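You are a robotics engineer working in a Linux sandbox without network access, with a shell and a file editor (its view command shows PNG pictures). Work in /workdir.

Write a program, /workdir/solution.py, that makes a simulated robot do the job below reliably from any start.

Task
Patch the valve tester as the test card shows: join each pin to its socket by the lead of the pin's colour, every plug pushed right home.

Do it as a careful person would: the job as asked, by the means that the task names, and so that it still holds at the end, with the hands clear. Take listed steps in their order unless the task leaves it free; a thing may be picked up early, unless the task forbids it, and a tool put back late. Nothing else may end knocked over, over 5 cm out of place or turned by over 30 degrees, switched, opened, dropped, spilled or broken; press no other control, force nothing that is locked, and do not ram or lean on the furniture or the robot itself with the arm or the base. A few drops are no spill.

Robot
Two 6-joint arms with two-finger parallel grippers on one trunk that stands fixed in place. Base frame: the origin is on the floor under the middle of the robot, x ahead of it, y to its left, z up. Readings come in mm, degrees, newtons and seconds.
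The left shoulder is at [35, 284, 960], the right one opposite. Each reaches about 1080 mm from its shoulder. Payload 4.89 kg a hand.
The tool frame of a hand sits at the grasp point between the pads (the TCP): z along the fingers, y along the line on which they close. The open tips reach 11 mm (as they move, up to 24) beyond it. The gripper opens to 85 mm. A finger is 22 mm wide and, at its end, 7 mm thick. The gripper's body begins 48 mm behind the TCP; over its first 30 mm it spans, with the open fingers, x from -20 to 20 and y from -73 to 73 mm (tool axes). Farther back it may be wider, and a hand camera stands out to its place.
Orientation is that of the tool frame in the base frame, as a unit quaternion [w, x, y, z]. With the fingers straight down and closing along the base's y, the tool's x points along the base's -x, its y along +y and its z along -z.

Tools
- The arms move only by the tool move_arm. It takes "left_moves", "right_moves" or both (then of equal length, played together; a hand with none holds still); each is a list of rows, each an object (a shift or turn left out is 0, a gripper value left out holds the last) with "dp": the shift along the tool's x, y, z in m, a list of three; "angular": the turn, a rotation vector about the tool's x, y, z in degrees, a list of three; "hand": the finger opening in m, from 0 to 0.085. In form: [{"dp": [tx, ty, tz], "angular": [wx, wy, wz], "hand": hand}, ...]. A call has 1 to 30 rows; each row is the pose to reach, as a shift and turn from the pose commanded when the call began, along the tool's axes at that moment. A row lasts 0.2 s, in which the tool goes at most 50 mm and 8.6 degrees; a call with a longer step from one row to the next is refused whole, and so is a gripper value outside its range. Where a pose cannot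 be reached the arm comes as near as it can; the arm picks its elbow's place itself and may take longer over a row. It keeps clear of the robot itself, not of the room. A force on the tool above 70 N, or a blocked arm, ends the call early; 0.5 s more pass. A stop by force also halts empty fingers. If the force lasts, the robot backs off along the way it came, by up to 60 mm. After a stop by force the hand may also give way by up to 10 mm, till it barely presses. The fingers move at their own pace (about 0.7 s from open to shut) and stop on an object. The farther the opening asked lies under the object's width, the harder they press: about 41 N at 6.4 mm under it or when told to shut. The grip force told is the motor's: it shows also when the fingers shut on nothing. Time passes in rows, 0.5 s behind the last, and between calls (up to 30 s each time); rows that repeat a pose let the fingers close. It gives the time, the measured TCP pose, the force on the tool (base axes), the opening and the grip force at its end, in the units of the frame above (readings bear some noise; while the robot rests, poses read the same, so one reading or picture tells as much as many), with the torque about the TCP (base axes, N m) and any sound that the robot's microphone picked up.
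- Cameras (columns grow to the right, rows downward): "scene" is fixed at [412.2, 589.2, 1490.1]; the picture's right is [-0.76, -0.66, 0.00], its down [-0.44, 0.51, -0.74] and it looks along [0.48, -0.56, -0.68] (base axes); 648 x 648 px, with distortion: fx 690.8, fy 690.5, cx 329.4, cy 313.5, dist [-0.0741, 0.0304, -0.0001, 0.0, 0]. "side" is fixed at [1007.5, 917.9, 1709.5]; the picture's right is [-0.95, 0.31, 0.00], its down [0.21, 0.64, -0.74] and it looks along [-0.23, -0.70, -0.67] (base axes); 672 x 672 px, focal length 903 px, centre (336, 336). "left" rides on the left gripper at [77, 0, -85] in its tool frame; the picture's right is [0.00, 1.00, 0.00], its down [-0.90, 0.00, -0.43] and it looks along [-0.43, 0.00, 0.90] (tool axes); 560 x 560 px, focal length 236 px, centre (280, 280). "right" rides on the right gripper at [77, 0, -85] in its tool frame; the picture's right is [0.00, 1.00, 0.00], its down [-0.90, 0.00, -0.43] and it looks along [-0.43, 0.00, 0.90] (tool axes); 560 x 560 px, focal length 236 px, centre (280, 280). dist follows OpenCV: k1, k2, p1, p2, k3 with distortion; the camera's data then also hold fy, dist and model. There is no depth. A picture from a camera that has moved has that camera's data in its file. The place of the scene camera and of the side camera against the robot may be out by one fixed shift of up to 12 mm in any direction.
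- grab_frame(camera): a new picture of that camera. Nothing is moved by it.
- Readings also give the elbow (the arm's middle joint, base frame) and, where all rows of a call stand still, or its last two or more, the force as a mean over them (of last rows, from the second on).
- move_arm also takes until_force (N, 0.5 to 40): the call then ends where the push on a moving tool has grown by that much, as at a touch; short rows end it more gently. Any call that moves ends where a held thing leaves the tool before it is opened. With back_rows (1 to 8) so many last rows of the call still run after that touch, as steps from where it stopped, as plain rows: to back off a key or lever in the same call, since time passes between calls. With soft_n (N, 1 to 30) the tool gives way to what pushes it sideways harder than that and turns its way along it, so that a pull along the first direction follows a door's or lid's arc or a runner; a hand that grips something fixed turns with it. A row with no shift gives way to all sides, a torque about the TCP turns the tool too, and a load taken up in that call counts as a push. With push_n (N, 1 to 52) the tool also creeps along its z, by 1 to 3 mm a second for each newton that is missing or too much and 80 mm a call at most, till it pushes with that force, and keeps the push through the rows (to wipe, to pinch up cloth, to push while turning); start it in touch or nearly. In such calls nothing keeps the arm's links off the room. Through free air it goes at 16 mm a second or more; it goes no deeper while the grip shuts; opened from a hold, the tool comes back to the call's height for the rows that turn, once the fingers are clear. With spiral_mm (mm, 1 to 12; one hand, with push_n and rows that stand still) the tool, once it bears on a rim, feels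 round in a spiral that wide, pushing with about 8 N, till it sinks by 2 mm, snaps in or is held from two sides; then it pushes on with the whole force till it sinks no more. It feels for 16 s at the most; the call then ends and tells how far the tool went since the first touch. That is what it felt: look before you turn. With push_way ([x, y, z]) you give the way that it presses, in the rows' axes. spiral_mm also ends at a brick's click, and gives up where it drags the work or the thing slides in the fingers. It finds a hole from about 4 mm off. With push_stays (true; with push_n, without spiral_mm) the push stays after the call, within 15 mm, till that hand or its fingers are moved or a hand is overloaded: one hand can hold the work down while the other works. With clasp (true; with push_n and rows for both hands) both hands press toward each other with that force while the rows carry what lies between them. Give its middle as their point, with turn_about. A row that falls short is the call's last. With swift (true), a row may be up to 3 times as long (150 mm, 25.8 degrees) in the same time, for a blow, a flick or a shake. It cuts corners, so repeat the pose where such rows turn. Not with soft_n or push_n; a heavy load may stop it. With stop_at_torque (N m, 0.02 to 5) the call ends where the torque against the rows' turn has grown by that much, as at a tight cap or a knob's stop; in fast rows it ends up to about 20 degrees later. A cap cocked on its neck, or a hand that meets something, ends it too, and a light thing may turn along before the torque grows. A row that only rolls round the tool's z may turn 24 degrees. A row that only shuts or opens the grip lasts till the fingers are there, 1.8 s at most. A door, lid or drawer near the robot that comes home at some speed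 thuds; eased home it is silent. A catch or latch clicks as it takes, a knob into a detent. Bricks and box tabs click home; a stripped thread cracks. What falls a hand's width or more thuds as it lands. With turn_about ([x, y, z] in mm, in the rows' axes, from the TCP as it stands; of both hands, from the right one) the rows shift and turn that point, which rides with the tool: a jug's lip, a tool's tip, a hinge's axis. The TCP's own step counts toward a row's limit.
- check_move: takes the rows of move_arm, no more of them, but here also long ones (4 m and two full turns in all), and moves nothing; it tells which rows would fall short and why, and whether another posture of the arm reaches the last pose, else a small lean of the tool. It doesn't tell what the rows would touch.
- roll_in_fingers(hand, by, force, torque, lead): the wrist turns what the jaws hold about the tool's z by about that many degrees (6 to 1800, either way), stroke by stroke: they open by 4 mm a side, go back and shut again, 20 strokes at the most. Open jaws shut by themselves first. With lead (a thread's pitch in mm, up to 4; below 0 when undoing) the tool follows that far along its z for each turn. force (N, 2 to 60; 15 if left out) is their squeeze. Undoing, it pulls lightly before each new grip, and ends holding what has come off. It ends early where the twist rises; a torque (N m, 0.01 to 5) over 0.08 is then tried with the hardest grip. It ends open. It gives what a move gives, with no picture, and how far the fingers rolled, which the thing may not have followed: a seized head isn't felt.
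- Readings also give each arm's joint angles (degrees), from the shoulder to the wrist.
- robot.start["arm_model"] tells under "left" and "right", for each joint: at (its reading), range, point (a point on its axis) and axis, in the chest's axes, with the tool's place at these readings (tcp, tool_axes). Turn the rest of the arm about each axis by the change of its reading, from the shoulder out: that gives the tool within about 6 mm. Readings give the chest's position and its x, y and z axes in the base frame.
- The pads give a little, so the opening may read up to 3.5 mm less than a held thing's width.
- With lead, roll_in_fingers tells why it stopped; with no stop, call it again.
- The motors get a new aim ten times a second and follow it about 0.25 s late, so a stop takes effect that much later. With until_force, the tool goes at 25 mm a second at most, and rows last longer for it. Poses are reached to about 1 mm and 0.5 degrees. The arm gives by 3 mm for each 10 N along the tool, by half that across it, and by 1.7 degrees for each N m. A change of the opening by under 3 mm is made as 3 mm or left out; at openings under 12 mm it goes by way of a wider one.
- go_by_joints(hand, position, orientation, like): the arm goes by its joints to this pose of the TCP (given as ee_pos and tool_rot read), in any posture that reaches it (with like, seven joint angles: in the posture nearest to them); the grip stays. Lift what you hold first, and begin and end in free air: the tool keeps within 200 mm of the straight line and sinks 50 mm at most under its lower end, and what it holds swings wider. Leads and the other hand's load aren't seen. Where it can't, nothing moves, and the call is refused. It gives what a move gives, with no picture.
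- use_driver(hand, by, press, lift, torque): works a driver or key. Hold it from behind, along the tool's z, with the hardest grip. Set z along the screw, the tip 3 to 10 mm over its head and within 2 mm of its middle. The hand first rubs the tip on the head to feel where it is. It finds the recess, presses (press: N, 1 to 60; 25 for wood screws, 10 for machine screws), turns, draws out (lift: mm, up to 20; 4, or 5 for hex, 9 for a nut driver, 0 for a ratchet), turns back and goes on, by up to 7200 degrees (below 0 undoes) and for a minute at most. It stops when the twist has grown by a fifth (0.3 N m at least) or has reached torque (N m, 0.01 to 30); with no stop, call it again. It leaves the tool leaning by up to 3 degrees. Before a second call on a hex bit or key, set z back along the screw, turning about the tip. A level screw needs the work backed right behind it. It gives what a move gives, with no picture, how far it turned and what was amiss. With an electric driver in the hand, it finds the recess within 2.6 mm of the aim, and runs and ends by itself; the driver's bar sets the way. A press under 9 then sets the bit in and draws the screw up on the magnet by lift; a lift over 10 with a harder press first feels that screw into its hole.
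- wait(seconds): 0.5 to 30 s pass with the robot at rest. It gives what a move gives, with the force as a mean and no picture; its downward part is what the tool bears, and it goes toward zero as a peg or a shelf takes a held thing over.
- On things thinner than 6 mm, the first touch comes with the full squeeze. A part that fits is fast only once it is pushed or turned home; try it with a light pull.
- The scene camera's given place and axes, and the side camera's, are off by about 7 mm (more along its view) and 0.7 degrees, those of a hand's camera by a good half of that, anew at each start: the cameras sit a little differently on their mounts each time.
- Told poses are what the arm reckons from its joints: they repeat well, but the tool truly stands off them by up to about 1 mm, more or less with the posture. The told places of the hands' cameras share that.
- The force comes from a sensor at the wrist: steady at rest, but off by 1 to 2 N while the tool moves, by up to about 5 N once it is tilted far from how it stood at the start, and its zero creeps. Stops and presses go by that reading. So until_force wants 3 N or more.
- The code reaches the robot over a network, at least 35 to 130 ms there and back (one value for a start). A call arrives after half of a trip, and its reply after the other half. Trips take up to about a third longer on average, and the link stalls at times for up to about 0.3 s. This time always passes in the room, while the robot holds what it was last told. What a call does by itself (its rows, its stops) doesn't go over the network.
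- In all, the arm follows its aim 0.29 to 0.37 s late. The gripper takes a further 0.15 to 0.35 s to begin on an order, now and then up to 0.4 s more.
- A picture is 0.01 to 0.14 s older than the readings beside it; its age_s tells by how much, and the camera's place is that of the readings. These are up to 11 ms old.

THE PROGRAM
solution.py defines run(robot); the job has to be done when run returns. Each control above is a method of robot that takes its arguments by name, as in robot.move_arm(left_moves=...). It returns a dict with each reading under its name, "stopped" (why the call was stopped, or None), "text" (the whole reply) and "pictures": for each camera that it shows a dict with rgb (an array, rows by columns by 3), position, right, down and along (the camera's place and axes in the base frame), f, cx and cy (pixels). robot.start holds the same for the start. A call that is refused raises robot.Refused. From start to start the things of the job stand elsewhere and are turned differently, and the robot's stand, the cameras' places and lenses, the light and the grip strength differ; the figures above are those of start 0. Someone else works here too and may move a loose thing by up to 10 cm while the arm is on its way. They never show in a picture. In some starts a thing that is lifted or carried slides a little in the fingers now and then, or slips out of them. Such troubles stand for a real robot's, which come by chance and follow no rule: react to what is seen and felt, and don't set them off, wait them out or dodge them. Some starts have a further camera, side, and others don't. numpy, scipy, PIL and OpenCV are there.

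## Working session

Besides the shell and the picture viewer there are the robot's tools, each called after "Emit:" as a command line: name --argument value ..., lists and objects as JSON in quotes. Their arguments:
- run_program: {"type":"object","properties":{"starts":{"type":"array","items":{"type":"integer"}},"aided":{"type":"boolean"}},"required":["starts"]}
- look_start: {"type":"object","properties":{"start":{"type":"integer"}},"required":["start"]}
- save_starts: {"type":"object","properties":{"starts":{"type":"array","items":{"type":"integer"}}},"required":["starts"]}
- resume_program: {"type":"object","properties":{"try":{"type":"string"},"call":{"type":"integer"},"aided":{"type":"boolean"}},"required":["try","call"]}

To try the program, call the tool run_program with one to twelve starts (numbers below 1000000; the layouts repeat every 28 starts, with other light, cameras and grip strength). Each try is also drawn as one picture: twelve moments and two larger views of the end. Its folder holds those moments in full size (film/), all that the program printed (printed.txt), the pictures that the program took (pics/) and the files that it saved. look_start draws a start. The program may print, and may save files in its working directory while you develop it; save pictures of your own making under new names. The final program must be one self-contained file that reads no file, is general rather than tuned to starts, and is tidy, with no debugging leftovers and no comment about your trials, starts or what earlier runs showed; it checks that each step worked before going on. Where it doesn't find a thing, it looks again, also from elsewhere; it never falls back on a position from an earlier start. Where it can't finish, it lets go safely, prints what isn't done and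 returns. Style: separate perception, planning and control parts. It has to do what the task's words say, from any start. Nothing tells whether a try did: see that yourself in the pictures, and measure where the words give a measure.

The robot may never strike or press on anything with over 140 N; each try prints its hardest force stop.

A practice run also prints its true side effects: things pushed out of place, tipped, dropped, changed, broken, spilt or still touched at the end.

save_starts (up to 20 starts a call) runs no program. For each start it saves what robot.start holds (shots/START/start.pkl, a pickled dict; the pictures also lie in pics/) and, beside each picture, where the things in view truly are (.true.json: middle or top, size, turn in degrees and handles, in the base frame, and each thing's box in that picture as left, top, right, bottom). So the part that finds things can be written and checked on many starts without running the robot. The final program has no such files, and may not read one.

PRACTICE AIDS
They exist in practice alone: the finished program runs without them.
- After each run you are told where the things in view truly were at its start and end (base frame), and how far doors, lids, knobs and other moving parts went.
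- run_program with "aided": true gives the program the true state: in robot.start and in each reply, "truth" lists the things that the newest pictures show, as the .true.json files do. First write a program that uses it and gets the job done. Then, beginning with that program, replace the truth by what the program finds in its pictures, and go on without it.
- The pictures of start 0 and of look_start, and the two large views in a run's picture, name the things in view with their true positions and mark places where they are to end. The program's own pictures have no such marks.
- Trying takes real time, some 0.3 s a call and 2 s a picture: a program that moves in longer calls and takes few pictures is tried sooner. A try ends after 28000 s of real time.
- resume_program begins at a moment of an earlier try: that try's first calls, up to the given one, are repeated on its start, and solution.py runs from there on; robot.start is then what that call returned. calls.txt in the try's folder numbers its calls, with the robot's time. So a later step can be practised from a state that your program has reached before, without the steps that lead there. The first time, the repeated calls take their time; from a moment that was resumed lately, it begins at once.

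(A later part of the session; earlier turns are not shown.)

```bash
cd /workdir; cat src/30_plugs.py
```

```text
# --- colours

# Twins have nearly the same tint and differ in brightness; the darker one comes first.
TWIN_PAIRS = (("grey", "white"), ("brown", "orange"))
TWINS = {**dict(TWIN_PAIRS), **{light: dark for dark, light in TWIN_PAIRS}}


def tint(rgb):
    """A colour without its brightness, as two numbers."""
    rgb = np.asarray(rgb, np.float32)
    logs = 1.15 * np.log(rgb + 0.12 * rgb.max(axis=-1, keepdims=True) + 5)
    return logs @ np.float32([[0.707, 0.408], [0.0, -0.816], [-0.707, 0.408]])


def brightness(rgb):
    return np.log(np.max(rgb, axis=-1) + 6)


class Palette:
    """How one camera shows the bench and the nine colours, taken from the tester's pins."""

    def __init__(self, views, tester):
        angles = np.linspace(0, 2 * np.pi, 24, endpoint=False)[:, None]
        ring = 7.5 * (np.cos(angles) * tester.row + np.sin(angles) * tester.uphill)
        pins = np.array([tester.socket(0, column) for column in range(9)])
        strip = pins * [1, 1, 0] + UP * tester.bench - tester.back * 65
        discs = np.median([np.median(view.sample(pins[:, None] + ring), 1) for view in views], 0)
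        bench = np.median([np.median(view.sample(strip[None])[0], 0) for view in views], 0)
        self.tints = dict(zip(PIN_ROW, tint(discs)))
        self.neutral, self.bench = self.tints["grey"], tint(bench)

    def shaded(self, colour, share):
        """The colour's tint, paled by gloss (share under 1) or deepened by shade."""
        return self.neutral + share * (self.tints[colour] - self.neutral)

    def match(self, rgb, colour):
        """For each pixel, how much it shows this colour rather than the bench (0 to 1)."""
        tints, own = tint(rgb), self.shaded(colour, 0.9)
        edge, share = segment_distance(tints, self.bench, own)
        deep = self.shaded(colour, 1.9 if colour == "brown" else 1.6) + 0.35 * (self.neutral - self.bench)
        off = np.minimum(edge, segment_distance(tints, own, deep)[0])
        lit = np.clip((rgb.max(axis=-1) - 14) / 14, 0, 1)
        if colour in ("grey", "white"):
            lit = np.clip((rgb.max(axis=-1) - 30) / 20, 0, 1)
        return (np.clip(1.5 * share - 0.25, 0, 1) * np.clip(2 - off / 0.14, 0, 1) * lit
                ).astype(np.float32)

    def solid(self, rgb):
        """For each pixel, how much it differs from the bare bench (0 to 1)."""
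        off = np.linalg.norm(tint(rgb) - self.bench, axis=-1)
        return np.clip(off / 0.12 - 0.7, 0, 1).astype(np.float32)

    def is_like(self, rgb, colour):
        """Whether a barrel has the tint of this colour or of its twin."""
        def miss(name):
            return segment_distance(tint(rgb), self.shaded(name, 0.85), self.shaded(name, 1.4))[0]

        return min(PIN_ROW, key=miss) in (colour, TWINS.get(colour))


# --- plugs

def climb(score, start, spread, rounds=9, count=500):
    """The best numbers near start, by drawing guesses ever closer round the best so far."""
    random = np.random.default_rng(0)
    mean, scatter = np.asarray(start, float), np.diag(np.square(spread).astype(float))
    for _ in range(rounds):
        guesses = random.multivariate_normal(mean, scatter, count, method="eigh")
        guesses[0] = mean
        best = guesses[np.argsort(score(guesses))[-count // 14:]]
        mean, scatter = best.mean(axis=0), 0.15 * scatter + 1.1 * np.cov(best.T)
    return mean, float(score(mean[None])[0])


def plug_outline():
    """Test points in (+) and beside (-) a plug: length, rim, margin, offset and weight.

    Seen at a slant, an end of the barrel bulges by its rim; a margin is kept in the picture.
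    """
    points = []
    for side in (-1, 1):
        for length in np.linspace(PIN_END + 3, BARREL_END - 3, 5):
            points += [(length, 0, 0, side * 2.0, 0.5), (length, 0, 0, side * 4.8, 1.0),
                       (length, 0, 0, side * 7.2, -1.0), (length, 0, 0, side * 9.0, -0.5)]
        for end, way in ((PIN_END, -1), (BARREL_END, 1)):
            for margin in (1.2, 3.0):
                points += [(end, way * 4.0, -way * margin, side * 4.5, 1.0),
                           (end, way * 4.0, way * margin, side * 4.8, -1.0)]
        points += [(BARREL_END + 5, 0, 0, side * 1.5, 1.0), (PIN_END - 9, 0, 0, side * 3.3, -0.5),
                   (PLUG_END + 4 + side * 3, 0, 0, 0, 1.0), (-5 + side * 2, 0, 0, 0, -1.0)]
    points = np.array(points)
    points[:, 4] /= points[:, 4].clip(0).sum()
    return points.T


PLUG_OUTLINE = plug_outline()
LEAST_FIT = 0.55


def outline_score(view, image, tips, axes):
    """How well plugs at these places fit a picture of their colour (up to 1)."""
    length, rim, margin, offset, weight = PLUG_OUTLINE
    rays = unit(tips - axes * BARREL_MIDDLE - view.position)
    cosine = np.abs(np.sum(axes * rays, axis=1, keepdims=True))
    sine = np.sqrt(np.maximum(1 - cosine ** 2, 0.1))
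    lengths = length + (rim * cosine + margin) / sine
    points = (tips[:, None] - axes[:, None] * lengths[..., None]
              + unit(np.cross(axes, rays))[:, None] * offset[:, None])
    seen = view.sample(points, image)
    return seen @ weight - np.abs(seen @ (np.minimum(weight, 0) * np.sign(offset)))


def fit_plug(views, colour, guess, shift, swing):
    """The plug near guess that fits the views best, and how well.

    shift is the doubt about its place along x, y and z, swing that about its sideways
    and its upward turn.
    """
    images = [view.match(colour) for view in views]
    level = frame(guess.axis, np.cross(UP if abs(guess.axis[2]) < 0.9 else EX, guess.axis))

    def places(x):
        axes = unit(guess.axis + np.radians(x[:, 3:]) @ level[:, :2].T)
        return guess.middle + x[:, :3] + axes * BARREL_MIDDLE, axes

    def score(x):
        tips, axes = places(x)
        return np.mean([outline_score(v, image, tips, axes) for v, image in zip(views, images)], 0)

    spread = np.array([*shift, *swing], float)
    best, _ = climb(lambda x: score(x) - 0.004 * np.sum((x / spread) ** 2, axis=1),
                    np.zeros(5), spread)
    tips, axes = places(best[None])
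    return Plug(tips[0], axes[0]), float(score(best[None])[0])


def rough_plugs(views, colour, places, axes, count):
    """The best few plugs with their middle at one of these places, along one of these axes."""
    fits = np.zeros((len(axes), len(places)))
    for view in views if len(places) else []:
        image = cv2.GaussianBlur(view.match(colour), (0, 0), 1.0)
        for fit, axis in zip(fits, axes):
            fit += outline_score(view, image, places + axis * BARREL_MIDDLE,
                                 np.broadcast_to(axis, places.shape)) / len(views)
    best, plugs = fits.max(axis=0), []
    while len(plugs) < count and np.any(best > 0.25):
        i = best.argmax()
        axis = axes[fits[:, i].argmax()]
        plugs.append(Plug(places[i] + axis * BARREL_MIDDLE, axis))
        best[plugs[-1].distance(places) < 9] = 0
    return plugs


def filled_places(views, colour, grid, allowed=True):
    """Those points of a grid round which every view shows the colour."""
    points = grid.reshape(len(grid), -1, 3)
    filled = allowed * np.min([view.sample(points, cv2.blur(view.match(colour), (5, 5)))
                               for view in views], axis=0)
    order = np.argsort(-filled.ravel())[:min(6000, int((filled > 0.5).sum()))]
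    return points.reshape(-1, 3)[order]


def barrel_colours(view, plug):
    """The colour of a lying plug's barrel, and that of the bench beside it."""
    side = unit(np.cross(plug.axis, plug.middle - view.position))
    line = np.array([plug.at(length) for length in np.linspace(PIN_END + 4, BARREL_END - 4, 12)])
    inside = view.sample(line[:, None] + side * np.linspace(-3, 3, 5)[:, None]).reshape(-1, 3)
    beside = view.sample(line[:, None] + side * np.array([[-20], [-14], [14], [20]])).reshape(-1, 3)
    bare = beside[np.argsort(view.palette.solid(beside), kind="stable")[:30]]
    return np.median(inside, axis=0), np.median(bare, axis=0)


Find = namedtuple("Find", "fit plug level")


def lying_plugs(view, colour, tester, middle, reach):
    """The plugs of a colour that lie on the bench round middle, best first.

    Plugs of its twin may be among them; a find's level, its brightness over the bench, tells.
    """
    offsets = np.arange(-reach, reach, 2.0)
    grid = level_grid(middle[0] + offsets, middle[1] + offsets, tester.bench + BARREL_RADIUS)
    bare = cv2.blur(view.sample(grid, 1 - view.solid()), (25, 25))
    crowded = cv2.blur(view.sample(grid, view.match(colour)), (13, 13))
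    places = filled_places([view], colour, grid,
                           (bare > 0.3) & (crowded < 0.8) & (tester.distance(grid) > 0))
    axes = np.array([heading(angle) for angle in range(0, 360, 12)])
    found = []
    for guess in rough_plugs([view], colour, places, axes, 6):
        if tester.hides(guess.middle, view.position):
            continue
        turned = Plug(guess.at(2 * BARREL_MIDDLE), -guess.axis)
        plug, fit = max((fit_plug([view], colour, start, (2, 2, 0.01), (5, 0.01))
                         for start in (guess, turned)), key=lambda result: result[1])
        barrel, bench = barrel_colours(view, plug)
        if fit > LEAST_FIT and view.palette.is_like(barrel, colour):
            found.append(Find(fit, plug, float(brightness(barrel) - brightness(bench))))
    return distinct(found)


def distinct(found):
    """Of finds at the same place only the best; the best come first."""
    kept = []
    for find in sorted(found, key=lambda find: -find.fit):
        if all(other.plug.distance(find.plug.middle) > 9 for other in kept):
            kept.append(find)
    return kept


def lying_leads(views, tester):
    """The plugs of all nine leads, as far as the views show them: {colour: finds}."""
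    found = {colour: [find for view in views
                      for find in lying_plugs(view, colour, tester, view.tool.p, 300)]
             for colour in PIN_ROW if colour != "white"}
    leads = {colour: distinct(finds)[:2] for colour, finds in found.items() if colour not in TWINS}
    for dark, light in TWIN_PAIRS:
        four = sorted(distinct(found[dark] + found.get(light, []))[:4], key=lambda find: find.level)
        if len(four) == 4 and four[2].level + four[3].level > four[0].level + four[1].level + 0.4:
            leads[dark], leads[light] = four[:2], four[2:]
    return {colour: finds for colour, finds in leads.items() if len(finds) == 2}


def clutter_under(view, pose, height):
    """How much lies where the open fingers of this pose come down or close (0 to 1)."""
    foot = pose.p + pose.R[:, 2] * FINGER_TIP
    along, aside = unit(across(pose.R[:, 0], UP)), unit(across(pose.R[:, 1], UP))
    offsets = np.array([*range(-22, -9), *range(10, 23)], float)
    points = foot + along * np.arange(-16, 13, 2.0)[:, None, None] + aside * offsets[:, None]
    points[..., 2] = height + 5
    return float(view.sample(points, view.solid()).mean())


def hanging_plug(views, colour, middle, reach):
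    """The plug that hangs within reach (x, y, z) of middle, from two views or more."""
    xs, ys, zs = (np.arange(c - r, c + r + 1, 2.5) for c, r in zip(middle, reach))
    grid = np.stack(np.meshgrid(xs, ys, zs, indexing="ij"), -1)
    axes = [-UP] + [unit(heading(angle) * slant - UP)
                    for slant in (0.25, 0.55) for angle in range(0, 360, 45)]
    guesses = rough_plugs(views, colour, filled_places(views, colour, grid), np.array(axes), 3)
    fits = [fit_plug(views, colour, guess, (2.5, 2.5, 2.5), (8, 8)) for guess in guesses]
    return max(fits, key=lambda result: result[1], default=(None, 0.0))



# --- a plug's edges

def plug_edges(sides):
    """Points on a plug's outline: length, offset, bulge, outward way (forward, aside), weight.

    sides are the lengths at which the barrel's sides can be seen.
    """
    points = [(2.0, 0.0, 0.0, 2.0, 1, 0, 2.0)]
    for side in (-1, 1):
        points += [(length, side * PIN_RADIUS, 0, 0, 0, side, 0.5) for length in (3, 6, 9, 12)]
        points += [(length, side * BARREL_RADIUS, 0, 0, 0, side, 1.0) for length in sides]
        points += [(length, side * (4.2 - 0.17 * (length - BARREL_END)), 0, 0, 0, side, 0.7)
                   for length in (51, 53, 55)]
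        points += [(PIN_END, side * offset, np.sqrt(BARREL_RADIUS ** 2 - offset ** 2), 0, 1, 0, 1.0)
                   for offset in (0.8, 3.0, 3.8, 4.6)]
        points += [(BARREL_END, side * 5.0, -3.3, 0, -1, 0, 2.5), (PLUG_END, side * 2.0, -1.5, 0, -1, 0, 1.0)]
    points = np.array(points, float)
    points[:, 6] /= points[:, 6].sum()
    return points.T


FREE_EDGES, HELD_EDGES = plug_edges(np.linspace(20, 45, 6)), plug_edges((18.5, 20.0, 21.5))


def edge_score(view, edges, tips, axes, reach):
    """How well the outlines of plugs at these places lie on the picture's edges (up to 1)."""
    length, offset, bulge, cap, forward, aside, weight = (column[:, None] for column in edges)
    centres = tips[:, None] - axes[:, None] * length
    rays = unit(centres - view.position)
    sides = unit(np.cross(axes[:, None], rays))
    fronts = np.cross(rays, sides)
    cosine = np.abs(np.sum(axes[:, None] * rays, axis=2, keepdims=True))
    points = centres + sides * offset + fronts * (bulge * cosine + cap)
    step = reach * (fronts * forward + sides * aside)
    inner, outer = (np.log(view.sample(points + way * step) + 15) for way in (-1, 1))
    contrast = np.linalg.norm(outer - inner, axis=2)
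    return contrast / (contrast + 0.3) @ weight[:, 0]


def held_plug(views, grip, shift, swing):
    """How a plug sits in the fingers, from the hand's own views, and how well that fits.

    shift and swing are the doubts about grip, in mm and degrees.
    """
    def places(x):
        angles = np.arctan2(grip.axis[0], grip.axis[2]) + np.radians(x[:, 3])
        axes = np.column_stack([np.sin(angles), 0 * angles, np.cos(angles)])
        return grip.middle + x[:, :3] + axes * BARREL_MIDDLE, axes

    def score(x, reach):
        tips, axes = places(x)
        fits = [edge_score(view, HELD_EDGES, view.tool.p + tips @ view.tool.R.T, axes @ view.tool.R.T, reach)
                for view in views]
        return np.mean(fits, axis=0) - 0.005 * np.sum((x / spread) ** 2, axis=1)

    spread = np.array([shift, 0.6, shift, swing])
    rough, _ = climb(lambda x: score(x, 1.0), np.zeros(4), spread, rounds=6, count=1500)
    best, fit = climb(lambda x: score(x, 0.5), rough, spread / 3)
    tips, axes = places(best[None])
    return Plug(tips[0], axes[0]), fit
```

```bash
cd /workdir; cat src/35_room.py src/50_kin.py src/55_plan.py
```

```text
# --- the card and the bench

def find_card(views, tester):
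    """The place of the test card, from its pale edges, and how well they fit (0 to 1)."""
    shares = np.linspace(0.06, 0.94, 12)
    half, ones = CARD_WIDTH / 2, np.ones_like(shares)
    edges = np.vstack([np.column_stack(edge) for edge in (
        (half * (2 * shares - 1), 0 * ones, 0 * ones, ones),
        (half * (2 * shares - 1), CARD_HEIGHT * ones, 0 * ones, -ones),
        (-half * ones, CARD_HEIGHT * shares, ones, 0 * ones),
        (half * ones, CARD_HEIGHT * shares, -ones, 0 * ones))])

    def score(x, margins):
        yaw, lean = np.radians(x[:, 3:4]), np.radians(CARD_LEAN)
        row = np.hstack([np.sin(yaw), -np.cos(yaw), 0 * yaw])[:, None]
        rise = np.cross(UP, row) * np.sin(lean) + UP * np.cos(lean)
        total = 0
        for view in views:
            for margin in margins:
                for way in (1, -1):
                    flat = edges[:, :2] + way * margin * edges[:, 2:]
                    points = x[:, None, :3] + row * flat[:, :1] + rise * flat[:, 1:]
                    total = total + way * view.sample(points, view.match("white")).mean(axis=1)
        return total / len(views) / len(margins)

    start = [*(tester.origin + tester.back * 210 + UP * 70), tester.yaw]
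    rough, _ = climb(lambda x: score(x, (8, 20, 40)), start, (50, 70, 12, 8))
    best, fit = climb(lambda x: score(x, (2, 4)), rough, (8, 8, 6, 3))
    return Card(best[:3], best[3]), fit


def bench_ends(views, tester):
    """Where the bare bench ends at its front and at its right, as x and y."""
    step = 4.0
    xs, ys = np.arange(400, 1100, step), np.arange(-1000, 600, step)
    grid = level_grid(xs, ys, tester.bench)
    bare = np.max([view.sample(grid, view.clear() - view.solid())
                   for view in views], axis=0) > 0.5
    return (float(xs[np.argmax(bare.sum(axis=1) * step > 200)]),
            float(ys[np.argmax(bare.sum(axis=0) * step > 100)]))


def covered_leads(view, leads, height):
    """Pairs (lower, upper) of those leads (colour: plugs) that lie across each other."""
    offsets = np.arange(-320, 321.0)
    grid = level_grid(view.tool.p[0] + offsets, view.tool.p[1] + offsets, height + 3)

    def parts(mask, plugs):
        labels = cv2.connectedComponents(mask.astype(np.uint8))[1]
        cells = [np.round(plug.middle - grid[0, 0])[:2].clip(0, 640).astype(int) for plug in plugs]
        return labels, [labels[i, j] for i, j in cells]

    shown = {colour: view.sample(grid, view.match(colour)) > 0.4 for colour in leads}
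    bodies, broken = {}, []
    for colour, plugs in leads.items():
        labels, own = parts(shown[colour], plugs)
        body = np.isin(labels, [label for label in own if label])
        bodies[colour] = cv2.dilate(body.astype(np.uint8), np.ones((5, 5))) > 0
        if len(set(own)) == 2 and all(own):
            broken.append(colour)
    return {(colour, other) for colour in broken for other in leads if other != colour
            and len(set(parts(shown[colour] | bodies[other], leads[colour])[1])) == 1}


# ======================================================================== planning

class ArmModel:
    """One arm's kinematics, from the robot's description of its joints."""

    def __init__(self, model, chest):
        self.used = [i for i, (low, high) in enumerate(model["range"]) if high > low]
        self.home = np.array(model["at"])[self.used]
        self.limits = np.array(model["range"])[self.used].T + [[4, 4, 14, 6, 0, 5],
                                                               [-4, -4, -4, -6, 0, -5]]
        self.limits[:, 4] = 16, 164
        self.points = chest.p + np.array(model["point"])[self.used] @ chest.R.T
        self.axes = unit(np.array(model["axis"])[self.used]) @ chest.R.T
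        tool = np.array(model["tool_axes"]) @ chest.R.T
        self.tool = Pose(chest.p + chest.R @ model["tcp"], frame(tool[2], tool[0]))

    def forward(self, joints):
        """The tool's pose, and a point on each joint with the joint's axis."""
        R, shift = np.eye(3), np.zeros(3)
        points, axes = np.empty((6, 3)), np.empty((6, 3))
        for i, angle in enumerate(joints - self.home):
            points[i], axes[i] = R @ self.points[i] + shift, R @ self.axes[i]
            R = R @ turn(self.axes[i], angle)
            shift = points[i] - R @ self.points[i]
        return Pose(R @ self.tool.p + shift, R @ self.tool.R), points, axes

    def solve(self, pose, joints=None):
        """Joint angles for a pose, in the posture of the given ones; None if out of reach."""
        if joints is None:
            roll = tilt_and_roll(pose.R)[1] - tilt_and_roll(self.tool.R)[1]
            joints = self.home + np.eye(6)[5] * roll * np.sign(self.axes[5, 2])
        for _ in range(16):
            tool, points, axes = self.forward(joints)
            miss = np.concatenate([pose.p - tool.p,
                                   200 * np.radians(rotation_vector(pose.R @ tool.R.T))])
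            if np.linalg.norm(miss) < 0.5:
                fits = np.all((joints > self.limits[0]) & (joints < self.limits[1]))
                return joints if fits else None
            jacobian = np.vstack([np.cross(axes, tool.p - points).T, 200 * axes.T])
            step = np.degrees(np.linalg.solve(jacobian.T @ jacobian + 25 * np.eye(6),
                                              jacobian.T @ miss))
            joints = joints + step * min(1.0, 25 / (np.abs(step).max() + 1e-9))
        return None

    def balls(self, joints):
        """Balls (x, y, z, radius) that cover the forearm and the wrist."""
        tool, points, _ = self.forward(joints)
        elbow, first, second, flange = points[2:6]
        third = flange - tool.R[:, 2] * 100
        centres = [elbow + (first - elbow) * share for share in (0, 0.25, 0.5, 0.75)]
        centres += [first, (first + second) / 2, second, (second + third) / 2, third]
        return np.column_stack([centres, [70, 52, 48, 48, 62, 46, 60, 46, 58]])


def hand_balls(pose, opening):
    """Balls (x, y, z, radius) that cover a hand and its camera; the first four are the pads."""
    half, tip = opening / 2, finger_tip(opening)
    balls = [(x, side * (half + 3.5), tip - 6, 7) for x in (-6, 6) for side in (-1, 1)]
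    for side in (-1, 1):
        balls += [(0, side * (half + 4), tip - 24, 12), (0, side * (half + 7), tip - 46, 17),
                  (0, side * (half / 2 + 30), -52, 24)]
    balls += [(0, 0, -72, 36), (0, 0, -105, 42), (-40, 0, -100, 25), (52, 0, -105, 18),
              (82, 0, -96, 23), (0, 0, -150, 43), (0, 0, -195, 44)]
    balls = np.array(balls, float)
    return np.column_stack([pose.p + balls[:, :3] @ pose.R.T, balls[:, 3]])


def balls_gap(a, b):
    apart = np.linalg.norm(a[:, None, :3] - b[None, :, :3], axis=2)
    return float(np.min(apart - a[:, 3:] - b[:, 3]))


GRIP_SLANT = 35.0
OPEN_WIDE, OPEN_TO_PICK, OPEN_TO_TAKE, OPEN_AT_PANEL, SHUT = 85.0, 26.0, 45.0, 23.0, 0.0

# A plug as it is best held: slanted in the pads, its barrel 6 mm proud of the fingertips.
BEST_AXIS = turn(EY, GRIP_SLANT) @ UP
BEST_GRIP = Plug(np.array([0.0, 0.0, 12.0]) + BEST_AXIS * 39.5, BEST_AXIS)


def placing(grip, tip, axis, side):
    """The pose that puts a held plug at tip, along axis, with the wrist leaning toward side."""
    axes = frame(axis, side) @ frame(grip.axis, EX).T
    return Pose(tip - axes @ grip.tip, axes)


def backed(pose, distance):
    return shifted(pose, -pose.R[:, 2] * distance)


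def looking(target, distance, lean, side, roll):
    """A pose from which the hand's camera sees target clear of the fingers."""
    axes = leaning(lean, heading(side), roll)
    return Pose(target - axes @ (unit([-0.3, 0, 0.95]) * distance + [77, 0, -85]), axes)


def resting(hand):
    return Pose(np.array([600.0, SIDE[hand] * 320, 1020.0]), leaning(20, -EX))


def hanging_place(held):
    """Where the other plug's middle hangs when this plug is held in the air."""
    rise = -held.axis[2]
    return (held.at(PLUG_END) - across(held.axis, UP) * (45 + 50 * rise)
            - UP * (235 - 30 * rise - 30 * rise ** 2))


def patching_order(targets, covered):
    """An order of the leads that fills the upper row outward, and takes top leads first.

    targets gives each colour's column; covered holds pairs (lower lead, upper lead).
    """
    colours = sorted(targets, key=targets.get)
    orders = []
    for ways in product((False, True), repeat=len(colours) - 1):
        low = high = ways.count(False)
        order = [colours[low]]
        for way in ways:
            low, high = low - (not way), high + way
            order.append(colours[high if way else low])
        orders.append(order)

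    def cost(order):
        early = sum(order.index(lower) < order.index(upper) for lower, upper in covered)
        crossed = sum(min(PIN_ROW.index(a), targets[a]) < targets[b] < max(PIN_ROW.index(a), targets[a])
                      for i, a in enumerate(order) for b in order[i + 1:])
        return 10 * early + crossed + 0.1 * abs(targets[order[0]] - 4)

    return min(orders, key=cost)


class Planner:
    """Chooses poses and ways that the arms can reach and that keep clear of the room."""

    def __init__(self, start):
        chest = Pose(np.array(start["chest position"], float), np.array(start["chest axes"]).T)
        self.models = {hand: ArmModel(start["arm_model"][hand], chest) for hand in HANDS}
        self.tester, self.card, self.front, self.wall = None, None, 0.0, -560.0
        self.patched = []

    # --- clearance

    def body(self, hand, pose, opening):
        """The balls that cover a hand and its arm; None if the pose is out of reach."""
        joints = self.models[hand].solve(pose)
        if joints is None:
            return None
        return np.vstack([hand_balls(pose, opening), self.models[hand].balls(joints)])

    def distance(self, points):
        """How far points lie from the bench, the wall, the tester and the card."""
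        gaps = [points[:, 1] - self.wall]
        if self.tester:
            local = self.tester.local(points)
            gaps += [points[:, 2] - self.tester.bench, self.tester.distance(points),
                     box_distance(local, (100, -150, 0), (160, 150, 55)),
                     box_distance(local, (110, -20, 0), (150, 20, 90))]
        if self.card:
            gaps.append(self.card.distance(points))
        return np.min(gaps, axis=0)

    def margin(self, poses, openings, hanging=None):
        """The least gap between the arms, or a hanging lead, and all else; pads aside."""
        bodies = [self.body(hand, pose, openings[hand]) for hand, pose in poses.items()]
        if any(body is None for body in bodies):
            return -999.0
        gaps = [balls_gap(*bodies) - 10] if len(bodies) == 2 else []
        gaps += [np.min(self.distance(body[4:, :3]) - body[4:, 3]) for body in bodies]
        if hanging:
            hand, grip = hanging
            lowest = hanging_place(grip.in_base(poses[hand])) - UP * BARREL_MIDDLE
            gaps += [self.distance(lowest[None])[0] - 15, self.wiring_distance(lowest[None])[0]]
        return float(min(gaps))

    def wiring_distance(self, points):
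        """How far points lie from the space that the patched leads take up."""
        if not self.patched:
            return np.full(len(points), 999.0)
        panel = (points - self.tester.origin) @ np.column_stack(
            [self.tester.row, self.tester.uphill, self.tester.normal])
        return box_distance(panel, (-165, -35, 0), (165, ROW_GAP + 25, 145))

    def way_margin(self, now, stages, openings, hanging=None):
        least = 999.0
        for stage in stages:
            goals = {**now, **stage}
            steps = max(max(np.divide(gap(now[hand], goals[hand]), (30, 10))) for hand in now)
            shares = np.linspace(0, 1, int(steps) + 2)[1:]
            ways = {hand: blend(now[hand], goals[hand], shares) for hand in now}
            for i in range(len(shares)):
                poses = {hand: way[i] for hand, way in ways.items()}
                least = min(least, self.margin(poses, openings, hanging))
                for hand in stage:
                    balls = hand_balls(poses[hand], openings[hand])
                    least = min(least, np.min(self.wiring_distance(balls[:, :3]) - balls[:, 3]) + 25)
            now = goals
        return least

    def route(self, now, goals, openings, hanging=None):
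        """Stages that bring the hands from now to their goals, round what is in the way."""
        ends = [self.way_margin(poses, [poses], openings, hanging)
                for poses in (now, {**now, **goals})]
        wanted = min(20.0, min(ends) - 2)
        ways = [[goals]]
        for back, rise in ((0, 70), (70, 30), (60, 150), (160, 60), (150, 220), (260, 160)):
            shift = UP * rise - EX * back
            first, second = ({hand: shifted(poses[hand], shift) for hand in goals}
                             for poses in (now, goals))
            ways += [[second, goals], [first, goals], [first, second, goals]]
        margins = []
        for way in ways:
            margins.append(self.way_margin(now, way, openings, hanging))
            if margins[-1] >= wanted > -500:
                return way
        if max(margins) < 0:
            raise Setback("there is no free way for the arms")
        return ways[int(np.argmax(margins))]

    # --- picking a plug off the bench

    def search_poses(self, hand):
        """Poses from which a hand sees its side of the bench, part by part."""
        poses = [Pose(self.tester.origin + (ahead, aside * SIDE[hand], rise), leaning(lean, -EX))
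                 for ahead, aside, rise, lean in ((-40, 290, 110, 10), (70, 270, 110, 20), (-130, 40, 200, 0),
                                                  (0, 450, 110, 15), (170, 400, 110, 35), (-110, 230, 70, 0))]
        return [pose for pose in poses if self.margin({hand: pose}, {hand: OPEN_WIDE}) > 10]

    def picks(self, plug):
        """Ways to grip a lying plug's barrel: (awkwardness, pose)."""
        yaw = np.degrees(np.arctan2(plug.axis[1], plug.axis[0]))
        pads = np.array([(x, y * (OPEN_TO_PICK / 2 + FINGER_THICKNESS), FINGER_TIP)
                         for x in (-FINGER_HALF_WIDTH, FINGER_HALF_WIDTH) for y in (-1, 1)])
        for skew, lean, tilt in product((0, -12, 12, -23, 23, -33, 33), (20, 5, 32, 44, 56, -20, -35),
                                        (0, -7, 7)):
            way = heading(yaw + skew)
            axes = turn(way, tilt) @ leaning(lean, -way, yaw + skew - 180)
            slope = np.tan(np.radians(abs(lean)))
            chord = (min(5 / slope, 2 * FINGER_HALF_WIDTH) - 5 * slope) / 2 * np.sign(lean)
            corner = np.array([-FINGER_HALF_WIDTH * np.sign(lean), 0, FINGER_TIP])
            place = plug.middle - way * chord - axes @ corner
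            place[2] = plug.middle[2] - BARREL_RADIUS + 1.0 - np.min(pads @ axes[2])
            cost = (skew / 16) ** 2 + ((lean - 20) / 30) ** 2 + (tilt / 5) ** 2
            yield cost, Pose(place, axes)

    def pick(self, hands, plugs, clutter):
        """The best (hand, plug, pose, approach) for these plugs; clutter rates a pose."""
        ways = [(cost + clutter(pose), hand, plug, pose)
                for plug in plugs for cost, pose in self.picks(plug) for hand in hands]
        best, best_cost = None, 99.0
        for cost, hand, plug, pose in sorted(ways, key=lambda way: way[0]):
            if cost > best_cost:
                break
            pads = hand_balls(pose, OPEN_TO_PICK)[:4]
            if np.min(self.tester.distance(pads[:, :3])) < 9:
                continue
            lifted = shifted(pose, UP * 12)
            for approach in (shifted(pose, UP * 60), backed(shifted(pose, UP * 25), 60)):
                margin = min(self.margin({hand: p}, {hand: OPEN_TO_PICK}) for p in (lifted, approach))
                total = cost + max(0.0, 30 - margin) / 8
                if margin > 8 and total < best_cost:
                    best, best_cost = (hand, plug, pose, approach), total
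        if best is None:
            raise Setback("no plug of the lead can be reached")
        return best

    # --- passing a hanging plug from hand to hand

    def station(self):
        """Where a lead is passed on: its hanging plug's middle, over the bench beside the tester."""
        corner = self.tester.socket(0, 0) - self.tester.row * 31
        return np.array([max(self.front + 105, corner[0] - 60), corner[1] + 125, self.tester.bench + 80])

    def taking(self, hand, plug):
        """The pose that takes a hanging plug in the best grip."""
        return placing(BEST_GRIP, plug.tip, plug.axis, heading(180 - 45 * SIDE[hand]))

    def watching(self, hand, middle):
        """Two poses from which a hand sees a plug that hangs near middle."""
        pose = self.taking(hand, Plug(middle - UP * BARREL_MIDDLE, -UP))
        outward = pose.R[:, 1] * np.sign(pose.R[1, 1]) * SIDE[hand]
        return [shifted(backed(pose, 85), outward * aside + pose.R[:, 0] * 15) for aside in (35, -35)]

    def holding(self, hand, grip):
        """The pose in which a hand lets its lead hang at the station."""
        station, other = self.station(), OTHER[hand]
        takes = self.watching(other, station)
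        takes.append(self.taking(other, Plug(station - UP * BARREL_MIDDLE, -UP)))
        openings = {hand: 12.0, other: OPEN_TO_TAKE}
        best, best_cost = None, 99.0
        for lean, side, roll in product((25, 38, 50), (20, 45), (45, 75, 105)):
            axes = leaning(lean, heading(180 - side * SIDE[hand]), -roll * SIDE[hand])
            held = grip.in_base(Pose(np.zeros(3), axes))
            pose = Pose(station - hanging_place(held), axes)
            margin = min(self.margin({hand: shifted(pose, UP * 15), other: take}, openings)
                         for take in takes)
            cost = max(0.0, 35 - margin) / 8 + 8 * max(0.0, -held.axis[2] - 0.7) + lean / 50 + roll / 150
            if margin > -5 and cost < best_cost:
                best, best_cost = pose, cost
        if best is None:
            raise Setback("the hands cannot meet")
        return best

    # --- plugging in

    def wiring(self):
        """Points on the plugs that stand in the panel, and on the arches of their leads."""
        plugs, arches, normal = [np.zeros((0, 3))], [np.zeros((0, 3))], self.tester.normal
        angles = np.linspace(0, np.pi, 20)[:, None]
        for marks in self.patched:
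            a, b = (self.tester.socket(*mark) for mark in marks)
            plugs += [foot + normal * np.array([[10], [24]]) for foot in (a, b)]
            height = 0.47 * np.sqrt(CABLE_LENGTH ** 2 - 1.2 * np.sum((a - b) ** 2))
            arches.append(a + (b - a) * (1 - np.cos(angles)) / 2
                          + normal * (40 + height * np.sin(angles)))
        return np.vstack(plugs), np.vstack(arches)

    def plugging(self, grip, mark, azimuth, height):
        """The pose with the pin's tip this high over a socket; azimuth turns the lean leftward."""
        normal = self.tester.normal
        return placing(grip, self.tester.socket(*mark) + normal * height, -normal,
                       turn(normal, -azimuth) @ -self.tester.uphill)

    def plugging_way(self, hand, grip, mark):
        """The side from which a hand best comes to a socket: (awkwardness, azimuth)."""
        plugs, arches = self.wiring()
        ways = [(99.0, 0.0)]
        for outward in (-15, 0, 15, 35, 55, 75, 90):
            azimuth = outward * SIDE[hand]
            poses = [self.plugging(grip, mark, azimuth, height) for height in (-PIN_END, 40, 150)]
            margin = min(self.margin({hand: pose}, {hand: OPEN_AT_PANEL}) for pose in poses)
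            balls = hand_balls(poses[0], OPEN_AT_PANEL)

            def depths(points):
                return np.max(balls[:, 3] - np.linalg.norm(points[:, None] - balls[:, :3], axis=2), 1)

            cost = (np.sum(np.maximum(depths(plugs) + 9, 0)) + np.sum(np.maximum(depths(arches) + 10, 0)) / 40
                    + max(0.0, 12 - margin) / 2 + abs(outward - (60 if mark[0] else 10)) / 60)
            if margin > -3:
                ways.append((float(cost), azimuth))
        return min(ways)
```

```bash
cd /workdir; cat src/70_control.py src/80_job.py
```

```text
# ========================================================================= control

class Arms:
    """Moves both arms to poses in the base frame, and takes the hands' pictures."""

    ROWS_A_CALL, ROW_MM, ROW_DEGREES = 30, 45.0, 8.0

    def __init__(self, robot):
        self.robot, self.reading = robot, robot.start
        self.mounts = {hand: np.zeros(6) for hand in HANDS}
        self.palettes = {hand: None for hand in HANDS}

    def pose(self, hand):
        w, x, y, z = self.reading[hand + "_tool_rot"]
        return Pose(np.array(self.reading[hand + "_ee_pos"], float),
                    Rotation.from_quat([x, y, z, w]).as_matrix())

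    def poses(self):
        return {hand: self.pose(hand) for hand in HANDS}

    def opening(self, hand):
        return float(self.reading[hand + "_opening"])

    def holds(self, hand):
        """Whether fingers that were shut on a plug's barrel still have it."""
        return self.opening(hand) > 8

    def force(self, hand):
        return np.array(self.reading[hand + "_ft_force"], float)

    def heard(self, sound):
        return any(line.startswith("heard") and sound in line
                   for line in self.reading["text"].splitlines())

    def look(self, hand):
        picture = self.robot.grab_frame(camera=hand)["pictures"][hand]
        return View(hand, picture, self.pose(hand), self.opening(hand),
                    self.mounts[hand], self.palettes[hand])

    def wait(self, seconds):
        self.reading = self.robot.wait(seconds=seconds)

    def send(self, paths, openings=None, **options):
        """One call, with a pose for each row. True if nothing stopped it."""
        rows = {}
        for hand, path in paths.items():
            start = self.pose(hand)
            grip = {"hand": openings[hand] / 1000} if hand in (openings or {}) else {}
            rows[hand + "_moves"] = [
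                {"dp": np.round(start.R.T @ (pose.p - start.p) / 1000, 6).tolist(),
                 "angular": np.round(rotation_vector(start.R.T @ pose.R), 3).tolist(), **grip}
                for pose in path]
        self.reading = self.robot.move_arm(**rows, **options)
        return not self.reading["stopped"]

    def legs(self, stages, pace):
        """The way through the stages, cut into legs of poses that ease in and out."""
        now = {hand: self.pose(hand) for hand in HANDS if any(hand in stage for stage in stages)}
        for stage in stages:
            goals = {**now, **stage}
            probes = [blend(now[hand], goals[hand], np.linspace(0, 1, 9)) for hand in now]
            distance, angle = 8 * np.max([gap(a, b) for way in probes for a, b in zip(way, way[1:])], 0)
            rows = max(distance / pace, angle / self.ROW_DEGREES, 0.1)
            parts = int(np.ceil(max(rows / 26, angle / 140)))
            ramp = min(3, int(rows / parts / 2 + 0.75))
            steps = np.arange(1, int(np.ceil(rows / parts)) + ramp + 1)
            speeds = np.minimum(np.minimum(steps, steps[::-1]), ramp + 1)
            for part in range(parts):
                shares = (part + np.cumsum(speeds) / speeds.sum()) / parts
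                yield {hand: blend(now[hand], goals[hand], shares) for hand in now}
            now = goals

    def move(self, *stages, pace=ROW_MM, openings=None, **options):
        """Go through stages, each a pose for one or both hands. True if the hands got there."""
        legs = list(self.legs(stages, pace))
        while legs:
            paths = legs.pop(0)
            while legs and all(len(path) + len(legs[0][hand]) <= self.ROWS_A_CALL
                               and max(gap(path[0], pose)[1] for pose in legs[0][hand]) < 150
                               for hand, path in paths.items()):
                paths = {hand: paths[hand] + leg for hand, leg in legs.pop(0).items()}
            if not self.send(paths, openings, **options):
                return False
            misses = [gap(self.pose(hand), path[-1]) for hand, path in paths.items()]
            if np.any(np.max(misses, axis=0) > (10, 3)):
                return False
        return True

    def grip(self, hand, opening):
        """Drive the fingers to an opening and tell the one that they reach."""
        self.send({hand: [self.pose(hand)]}, {hand: opening})
        return self.opening(hand)

    def press(self, hand, way, force, **options):
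        """Push along a way in the tool's axes until the hand sinks no more."""
        self.send({hand: [self.pose(hand)] * 3}, push_n=force, push_way=way.tolist(), **options)


# ========================================================================= the job

class Job:
    """Surveys the bench, then patches lead after lead."""

    SETBACKS_A_LEAD = 8

    def __init__(self, robot):
        self.arms, self.plan = Arms(robot), Planner(robot.start)
        self.targets = {colour: SOCKET_ROW.index(CARD[colour]) for colour in PIN_ROW}
        self.leads, self.levels, self.covered, self.overviews = {}, {}, set(), []
        self.grips, self.rough = {}, set()
        self.seated = {colour: [] for colour in PIN_ROW}

    # --- moving

    def travel(self, goals, openings=None, hanging=None, pace=Arms.ROW_MM):
        """Bring hands to their goals through free air."""
        widths = {hand: max(self.arms.opening(hand), (openings or {}).get(hand, 0)) for hand in HANDS}
        stages = self.plan.route(self.arms.poses(), goals, widths, hanging)
        self.go(*stages, openings=openings, pace=pace)

    def go(self, *stages, **options):
        if not self.arms.move(*stages, **options):
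            raise Setback("a move ended early (%s)" % (self.arms.reading["stopped"] or "it fell short"))
        if not all(self.arms.holds(hand) for hand in self.grips):
            raise Setback("a plug left the fingers")

    def settle(self, hand, pose):
        """Take out what a move has left between a hand and its pose."""
        for _ in range(2):
            distance, angle = gap(self.arms.pose(hand), pose)
            if distance > 0.8 or angle > 0.6:
                self.go({hand: pose}, pace=15)

    def view_from(self, hand, pose, **options):
        self.travel({hand: pose}, **options)
        return self.arms.look(hand)

    def views_from(self, hand, poses):
        """Views from those of the poses that the hand can take."""
        return [self.view_from(hand, pose) for pose in poses
                if self.plan.margin({hand: pose}, {hand: OPEN_WIDE}) > 10]

    def rest(self, hand):
        if gap(self.arms.pose(hand), resting(hand))[0] > 10:
            self.travel({hand: resting(hand)})

    # --- surveying

    def survey(self):
        """Find the tester, the card, the bench's ends and the leads, and put the cameras right."""
        self.rest("right")
        for y in (-40, 160, -160):
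            first = self.view_from("left", Pose(np.array([740.0, y, 980.0]), FINGERS_DOWN))
            tester, score = search_tester(first, (771, 781, 791))
            if score > 0.5:
                break
        else:
            raise Setback("the tester is not in sight")
        self.plan.tester = tester
        panel, cards, benches = [first], [], []
        for hand in HANDS:
            side, middle = SIDE[hand], tester.origin + tester.uphill * 25
            panel += self.views_from(hand, [looking(middle, *place) for place in (
                (200, 5, 180, 0), (200, 22, 180, 0), (190, 35, 180 - 40 * side, -45 * side),
                (190, 30, 180 + 30 * side, 40 * side), (170, 50, 180, 0))])
            cards.append(self.view_from(hand, Pose(tester.origin + (-10, 70 * side, 200),
                                                   leaning(70, -EX))))
            benches += self.look_over_bench(hand)
            self.rest(hand)
        tester, self.arms.mounts, counts, miss = calibrate(panel, tester, self.arms.mounts)
        note("calibrated", tester.origin, tester.yaw, self.arms.mounts, counts, miss)
        self.plan.tester = tester
        for hand in HANDS:
            self.arms.palettes[hand] = Palette([view for view in panel if view.hand == hand], tester)
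        for view in cards + benches:
            view.set_mount(self.arms.mounts[view.hand])
            view.palette = self.arms.palettes[view.hand]
        self.plan.card, fit = find_card(cards, tester)
        self.plan.front, self.plan.wall = bench_ends(benches, tester)
        note("room", self.plan.card.origin, fit, self.plan.front, self.plan.wall)
        finds = lying_leads(benches, tester)
        self.leads = {colour: [find.plug for find in pair] for colour, pair in finds.items()}
        self.levels = {colour: np.mean([find.level for find in pair]) for colour, pair in finds.items()}
        for view in benches:
            self.covered |= covered_leads(view, self.leads, tester.bench)
        self.overviews = benches
        note("leads", {c: [(round(f.fit, 2), f.plug.middle, round(f.level, 2)) for f in p]
                       for c, p in finds.items()}, self.covered)
        dump("survey", (tester.origin, tester.yaw, self.arms.mounts,
                        {h: p.__dict__ for h, p in self.arms.palettes.items()}))

    def look_over_bench(self, hand):
        origin = self.plan.tester.origin
        return self.views_from(hand, [Pose(origin + (ahead, 270 * SIDE[hand], 110), leaning(lean, -EX))
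                                      for ahead, lean in ((-60, 5), (70, 20))])

    # --- lifting a lead

    def plugs_in_view(self, view, colour, middle, reach):
        twin = TWINS.get(colour)
        finds = lying_plugs(view, colour, self.plan.tester, middle, reach)
        if twin in self.levels and colour in self.levels and not self.seated[twin]:
            finds = [find for find in finds if abs(find.level - self.levels[colour])
                     < abs(find.level - self.levels[twin])]
        return [find.plug for find in finds[:2]]

    def search(self, colour):
        """Look over the bench for a lead that is not where it was."""
        for hand in HANDS:
            self.rest(OTHER[hand])
            for pose in self.plan.search_poses(hand):
                view = self.view_from(hand, pose)
                plugs = self.plugs_in_view(view, colour, view.tool.p, 300)
                if plugs:
                    self.leads[colour] = plugs
                    self.overviews.append(view)
                    return
        raise Setback("the lead is not in sight")

    def pick_up(self, colour):
        """Grip one plug of a lying lead."""
        if colour not in self.leads:
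            self.search(colour)
        bench, plugs = self.plan.tester.bench, self.leads.pop(colour)
        hand = "left" if self.plan.tester.local(plugs[0].middle)[1] < 0 else "right"
        view = min(self.overviews, key=lambda view: np.linalg.norm(view.position - plugs[0].middle))
        self.rest(OTHER[hand])
        for attempt in range(4):
            here = self.arms.pose(hand)

            def clutter(pose):
                moved = gap(here, pose)[1] / 40 + gap(here, pose)[0] / 100 if attempt else 0
                return 25 * clutter_under(view, pose, bench) + moved

            _, plug, pose, approach = self.plan.pick([hand], plugs, clutter)
            note("pick", colour, plug, tilt_and_roll(pose.R), clutter_under(view, pose, bench))
            distance, angle = gap(here, approach)
            if attempt == 3 or attempt and distance < 50 and angle < 15:
                break
            view = self.view_from(hand, approach, openings={hand: OPEN_TO_PICK})
            plugs = self.plugs_in_view(view, colour, plug.middle, 150)
            if not plugs:
                raise Setback("the lead is not where it was")
        above = shifted(pose, UP * 16)
        self.go({hand: above}, pace=25)
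        self.settle(hand, above)
        self.arms.move({hand: pose}, pace=4, until_force=4)
        width = self.arms.grip(hand, SHUT)
        if not 9.5 < width < 18:
            peek(self, hand)
            self.arms.grip(hand, OPEN_TO_PICK)
            self.go({hand: above}, {hand: approach}, pace=15)
            raise Setback("the fingers missed the plug")
        self.note_grip(hand, plug)
        self.rough.add(hand)
        self.go({hand: above}, {hand: approach}, pace=15)
        peek(self, hand)
        self.lift(hand)

    def note_grip(self, hand, plug):
        """Remember how a plug sits in the fingers, which have centred it."""
        held = plug.in_tool(self.arms.pose(hand))
        self.grips[hand] = Plug(held.tip * (1, 0, 1), unit(held.axis * (1, 0, 1)))
        self.rough.discard(hand)
        note("grip", hand, self.grips[hand])

    def lift(self, hand):
        """Raise a gripped lead until it hangs clear of the bench."""
        pose = self.arms.pose(hand)
        lowest = hanging_place(self.grips[hand].in_base(pose))[2] - BARREL_MIDDLE
        rise = self.plan.tester.bench + 45 - lowest
        now, widths = self.arms.poses(), {h: self.arms.opening(h) for h in HANDS}
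        ways = [[{hand: shifted(pose, -EX * back * 0.7 + UP * rise * 0.2)},
                 {hand: Pose(pose.p - EX * back + UP * rise, turn(EY, -back / 6) @ pose.R)}]
                for back in (0, 40, 80, 120, 160)]
        self.go(*max(ways, key=lambda way: min(self.plan.way_margin(now, way, widths), 8)), pace=25)

    # --- passing plugs from hand to hand

    def present(self, hand):
        """Let the lead in this hand hang at the station."""
        grip = self.grips[hand]
        if np.linalg.norm(hanging_place(grip.in_base(self.arms.pose(hand))) - self.plan.station()) > 10:
            self.rest(OTHER[hand])
            self.travel({hand: self.plan.holding(hand, grip)}, hanging=(hand, grip), pace=30)

    def watch_hanging(self, hand, colour):
        """Find the plug that hangs from the other hand, once it has stopped swinging."""
        holder = OTHER[hand]
        middle = hanging_place(self.grips[holder].in_base(self.arms.pose(holder)))
        for attempt in range(4):
            near, far = self.plan.watching(hand, middle)
            self.travel({hand: near}, openings={hand: OPEN_TO_TAKE})
            self.arms.wait(4)
            views = [self.arms.look(hand), self.view_from(hand, far)]
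            plug, fit = hanging_plug(views, colour, middle, (70, 70, 55))
            note("hanging", plug, fit, "expected", middle, "held", self.grips[holder].in_base(self.arms.pose(holder)))
            if fit > 0.4:
                middle = plug.middle
            if fit > 0.65:
                self.go({hand: backed(self.plan.taking(hand, plug), 45)}, pace=25)
                views.append(self.arms.look(hand))
                plug, fit = fit_plug(views, colour, plug, (2, 2, 2), (4, 4))
                note("refit", plug, fit)
                if fit > 0.65:
                    return plug
        raise Setback("no plug hangs from the hand")

    def take_hanging(self, hand, colour):
        """Take the plug that hangs from the other hand."""
        self.present(OTHER[hand])
        plug = self.watch_hanging(hand, colour)
        pose = self.plan.taking(hand, plug)
        self.go({hand: pose}, pace=15)
        self.settle(hand, pose)
        peek(self, hand)
        if not 10.5 < self.arms.grip(hand, SHUT) < 13.5:
            self.arms.grip(hand, OPEN_TO_TAKE)
            self.go({hand: backed(pose, 60)}, pace=20)
            raise Setback("the fingers missed the hanging plug")
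        self.note_grip(hand, plug)
        peek(self, hand)

    def swing(self, goals):
        """Stages that bring two hands with one lead between them round each other to their goals."""
        now = self.arms.poses()
        ways = {hand: blend(now[hand], goals[hand], (0.25, 0.5, 0.75)) for hand in HANDS}
        stages = []
        for left, right in zip(ways["left"], ways["right"]):
            span = (self.grips["left"].in_base(left).at(PLUG_END)
                    - self.grips["right"].in_base(right).at(PLUG_END))
            wanted = np.sqrt(max(165 ** 2 - span[0] ** 2 - span[2] ** 2, 0))
            spread = EY * max(0.0, min(wanted, 140) - span[1]) / 2
            stages.append({"left": shifted(left, spread), "right": shifted(right, -spread)})
        return stages + [goals]

    def let_hang(self, hand):
        """Lower this hand's plug under the other hand and let it go."""
        holder = OTHER[hand]
        held = self.plan.holding(holder, self.grips[holder])
        station = self.plan.station()
        axes = self.plan.taking(hand, Plug(station, -UP)).R
        toward = unit(across(-axes[:, 2], UP))
        pose = Pose(station + toward * 10 + UP * 15 - axes @ self.grips[hand].middle, axes)
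        stages = self.swing({holder: held, hand: pose})
        note("swing margin", self.plan.way_margin(self.arms.poses(), stages, {h: 12 for h in HANDS}))
        self.go(*stages, pace=30)
        self.release(hand, OPEN_TO_TAKE, 60)

    def release(self, hand, opening, distance):
        """Open the fingers and draw them back."""
        self.grips.pop(hand, None)
        self.arms.grip(hand, opening)
        self.go({hand: backed(self.arms.pose(hand), distance)}, pace=20)

    # --- plugging in

    def plug_in(self, hand, colour, mark, azimuth):
        """Push the held plug home from just above its socket."""
        grip, tester = self.grips[hand], self.plan.tester

        def height():
            return float((grip.in_base(self.arms.pose(hand)).tip - tester.socket(*mark)) @ tester.normal)

        near = self.plan.plugging(grip, mark, azimuth, 5)
        self.settle(hand, near)
        peek(self, hand)
        self.arms.move({hand: shifted(near, -tester.normal * 17)}, pace=2.5, until_force=4)
        touch = height()
        self.arms.press(hand, grip.axis, 30, spiral_mm=4)
        snapped = self.arms.heard("snap")
        note("INSERT", colour, hand, mark, azimuth, "touch", touch, "pushed", height(), snapped, tester.local(grip.in_base(self.arms.pose(hand)).tip + tester.normal * -height()) - tester.local(tester.socket(*mark)))
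        if not snapped:
            peek(self, hand)
            self.arms.press(hand, grip.axis, 48, spiral_mm=2)
            snapped = self.arms.heard("snap")
            note("INSERT again", height(), snapped)
        peek(self, hand)
        if not snapped:
            self.go({hand: near}, pace=5)
            raise Setback("the plug did not go home")
        self.seated[colour].append(mark)
        self.release(hand, OPEN_AT_PANEL, 150)

    def plug_first(self, colour):
        """Bring both plugs to the panel and plug one into the upper row."""
        tester, plan = self.plan.tester, self.plan
        upper, lower = (1, self.targets[colour]), (0, PIN_ROW.index(colour))
        ways = {hand: (plan.plugging_way(hand, self.grips[hand], upper),
                       plan.plugging_way(OTHER[hand], self.grips[OTHER[hand]], lower)) for hand in HANDS}
        first = min(HANDS, key=lambda hand: ways[hand][0][0] + ways[hand][1][0])
        second = OTHER[first]
        (_, first_way), (_, second_way) = ways[first]
        note("ways", ways, first)
        waiting_way = SIDE[second] * max(25, second_way * SIDE[second])

        def pair(height, second_height):
            aside = -tester.row * SIDE[second] * 95 - tester.uphill * 90
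            return {first: plan.plugging(self.grips[first], upper, first_way, height),
                    second: shifted(plan.plugging(self.grips[second], upper, waiting_way, second_height), aside)}

        high = pair(165, 185)
        shift = across(plan.station() - np.mean([pose.p for pose in high.values()], axis=0), UP)
        stages = self.swing({hand: shifted(pose, shift * 0.7) for hand, pose in high.items()}) + [high]
        note("pair margin", plan.way_margin(self.arms.poses(), stages, {h: 12 for h in HANDS}))
        self.go(*stages, pace=30)
        for hand in HANDS:
            followed, count = follow_tester(self.arms.look(hand), tester)
            note("follow", hand, followed.origin - tester.origin, followed.yaw - tester.yaw, count)
        self.go(pair(5, 65), pace=20)
        self.plug_in(first, colour, upper, first_way)

    def plug_second(self, colour):
        """Plug the held end into the pin of the lead's colour."""
        (hand, grip), = self.grips.items()
        plan, mark = self.plan, (0, PIN_ROW.index(colour))
        self.rest(OTHER[hand])
        _, way = plan.plugging_way(hand, grip, mark)
        self.go({hand: shifted(plan.plugging(grip, mark, way, 60), -plan.tester.uphill * 35)},
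                {hand: plan.plugging(grip, mark, way, 45)},
                {hand: plan.plugging(grip, mark, way, 5)}, pace=20)
        self.plug_in(hand, colour, mark, way)

    def pull_out(self, colour):
        """Take a lead whose free end was lost out of the panel again."""
        raise NotImplementedError("pull_out")

    # --- the whole

    def step(self, colour):
        """Do the next thing for a lead, by what the hands hold and what is plugged in."""
        rough = [hand for hand in self.grips if hand in self.rough]
        if self.seated[colour]:
            self.plug_second(colour) if self.grips else self.pull_out(colour)
        elif not self.grips:
            self.pick_up(colour)
        elif len(self.grips) == 1:
            self.take_hanging(OTHER[next(iter(self.grips))], colour)
        elif rough:
            self.let_hang(rough[0])
        else:
            self.plug_first(colour)

    def patch(self, colour):
        """Patch one lead, going on from wherever a setback leaves it."""
        setbacks = 0
        while len(self.seated[colour]) < 2:
            try:
                self.step(colour)
            except Setback as setback:
                note("SETBACK", colour, setback)
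                print("%s lead: %s" % (colour, setback))
                self.arms.wait(1)
                peek(self, "left", "right", "scene")
                setbacks += 1
                if setbacks > self.SETBACKS_A_LEAD:
                    raise
                self.grips = {hand: grip for hand, grip in self.grips.items() if self.arms.holds(hand)}
        self.plan.patched.append(tuple(self.seated[colour]))
```

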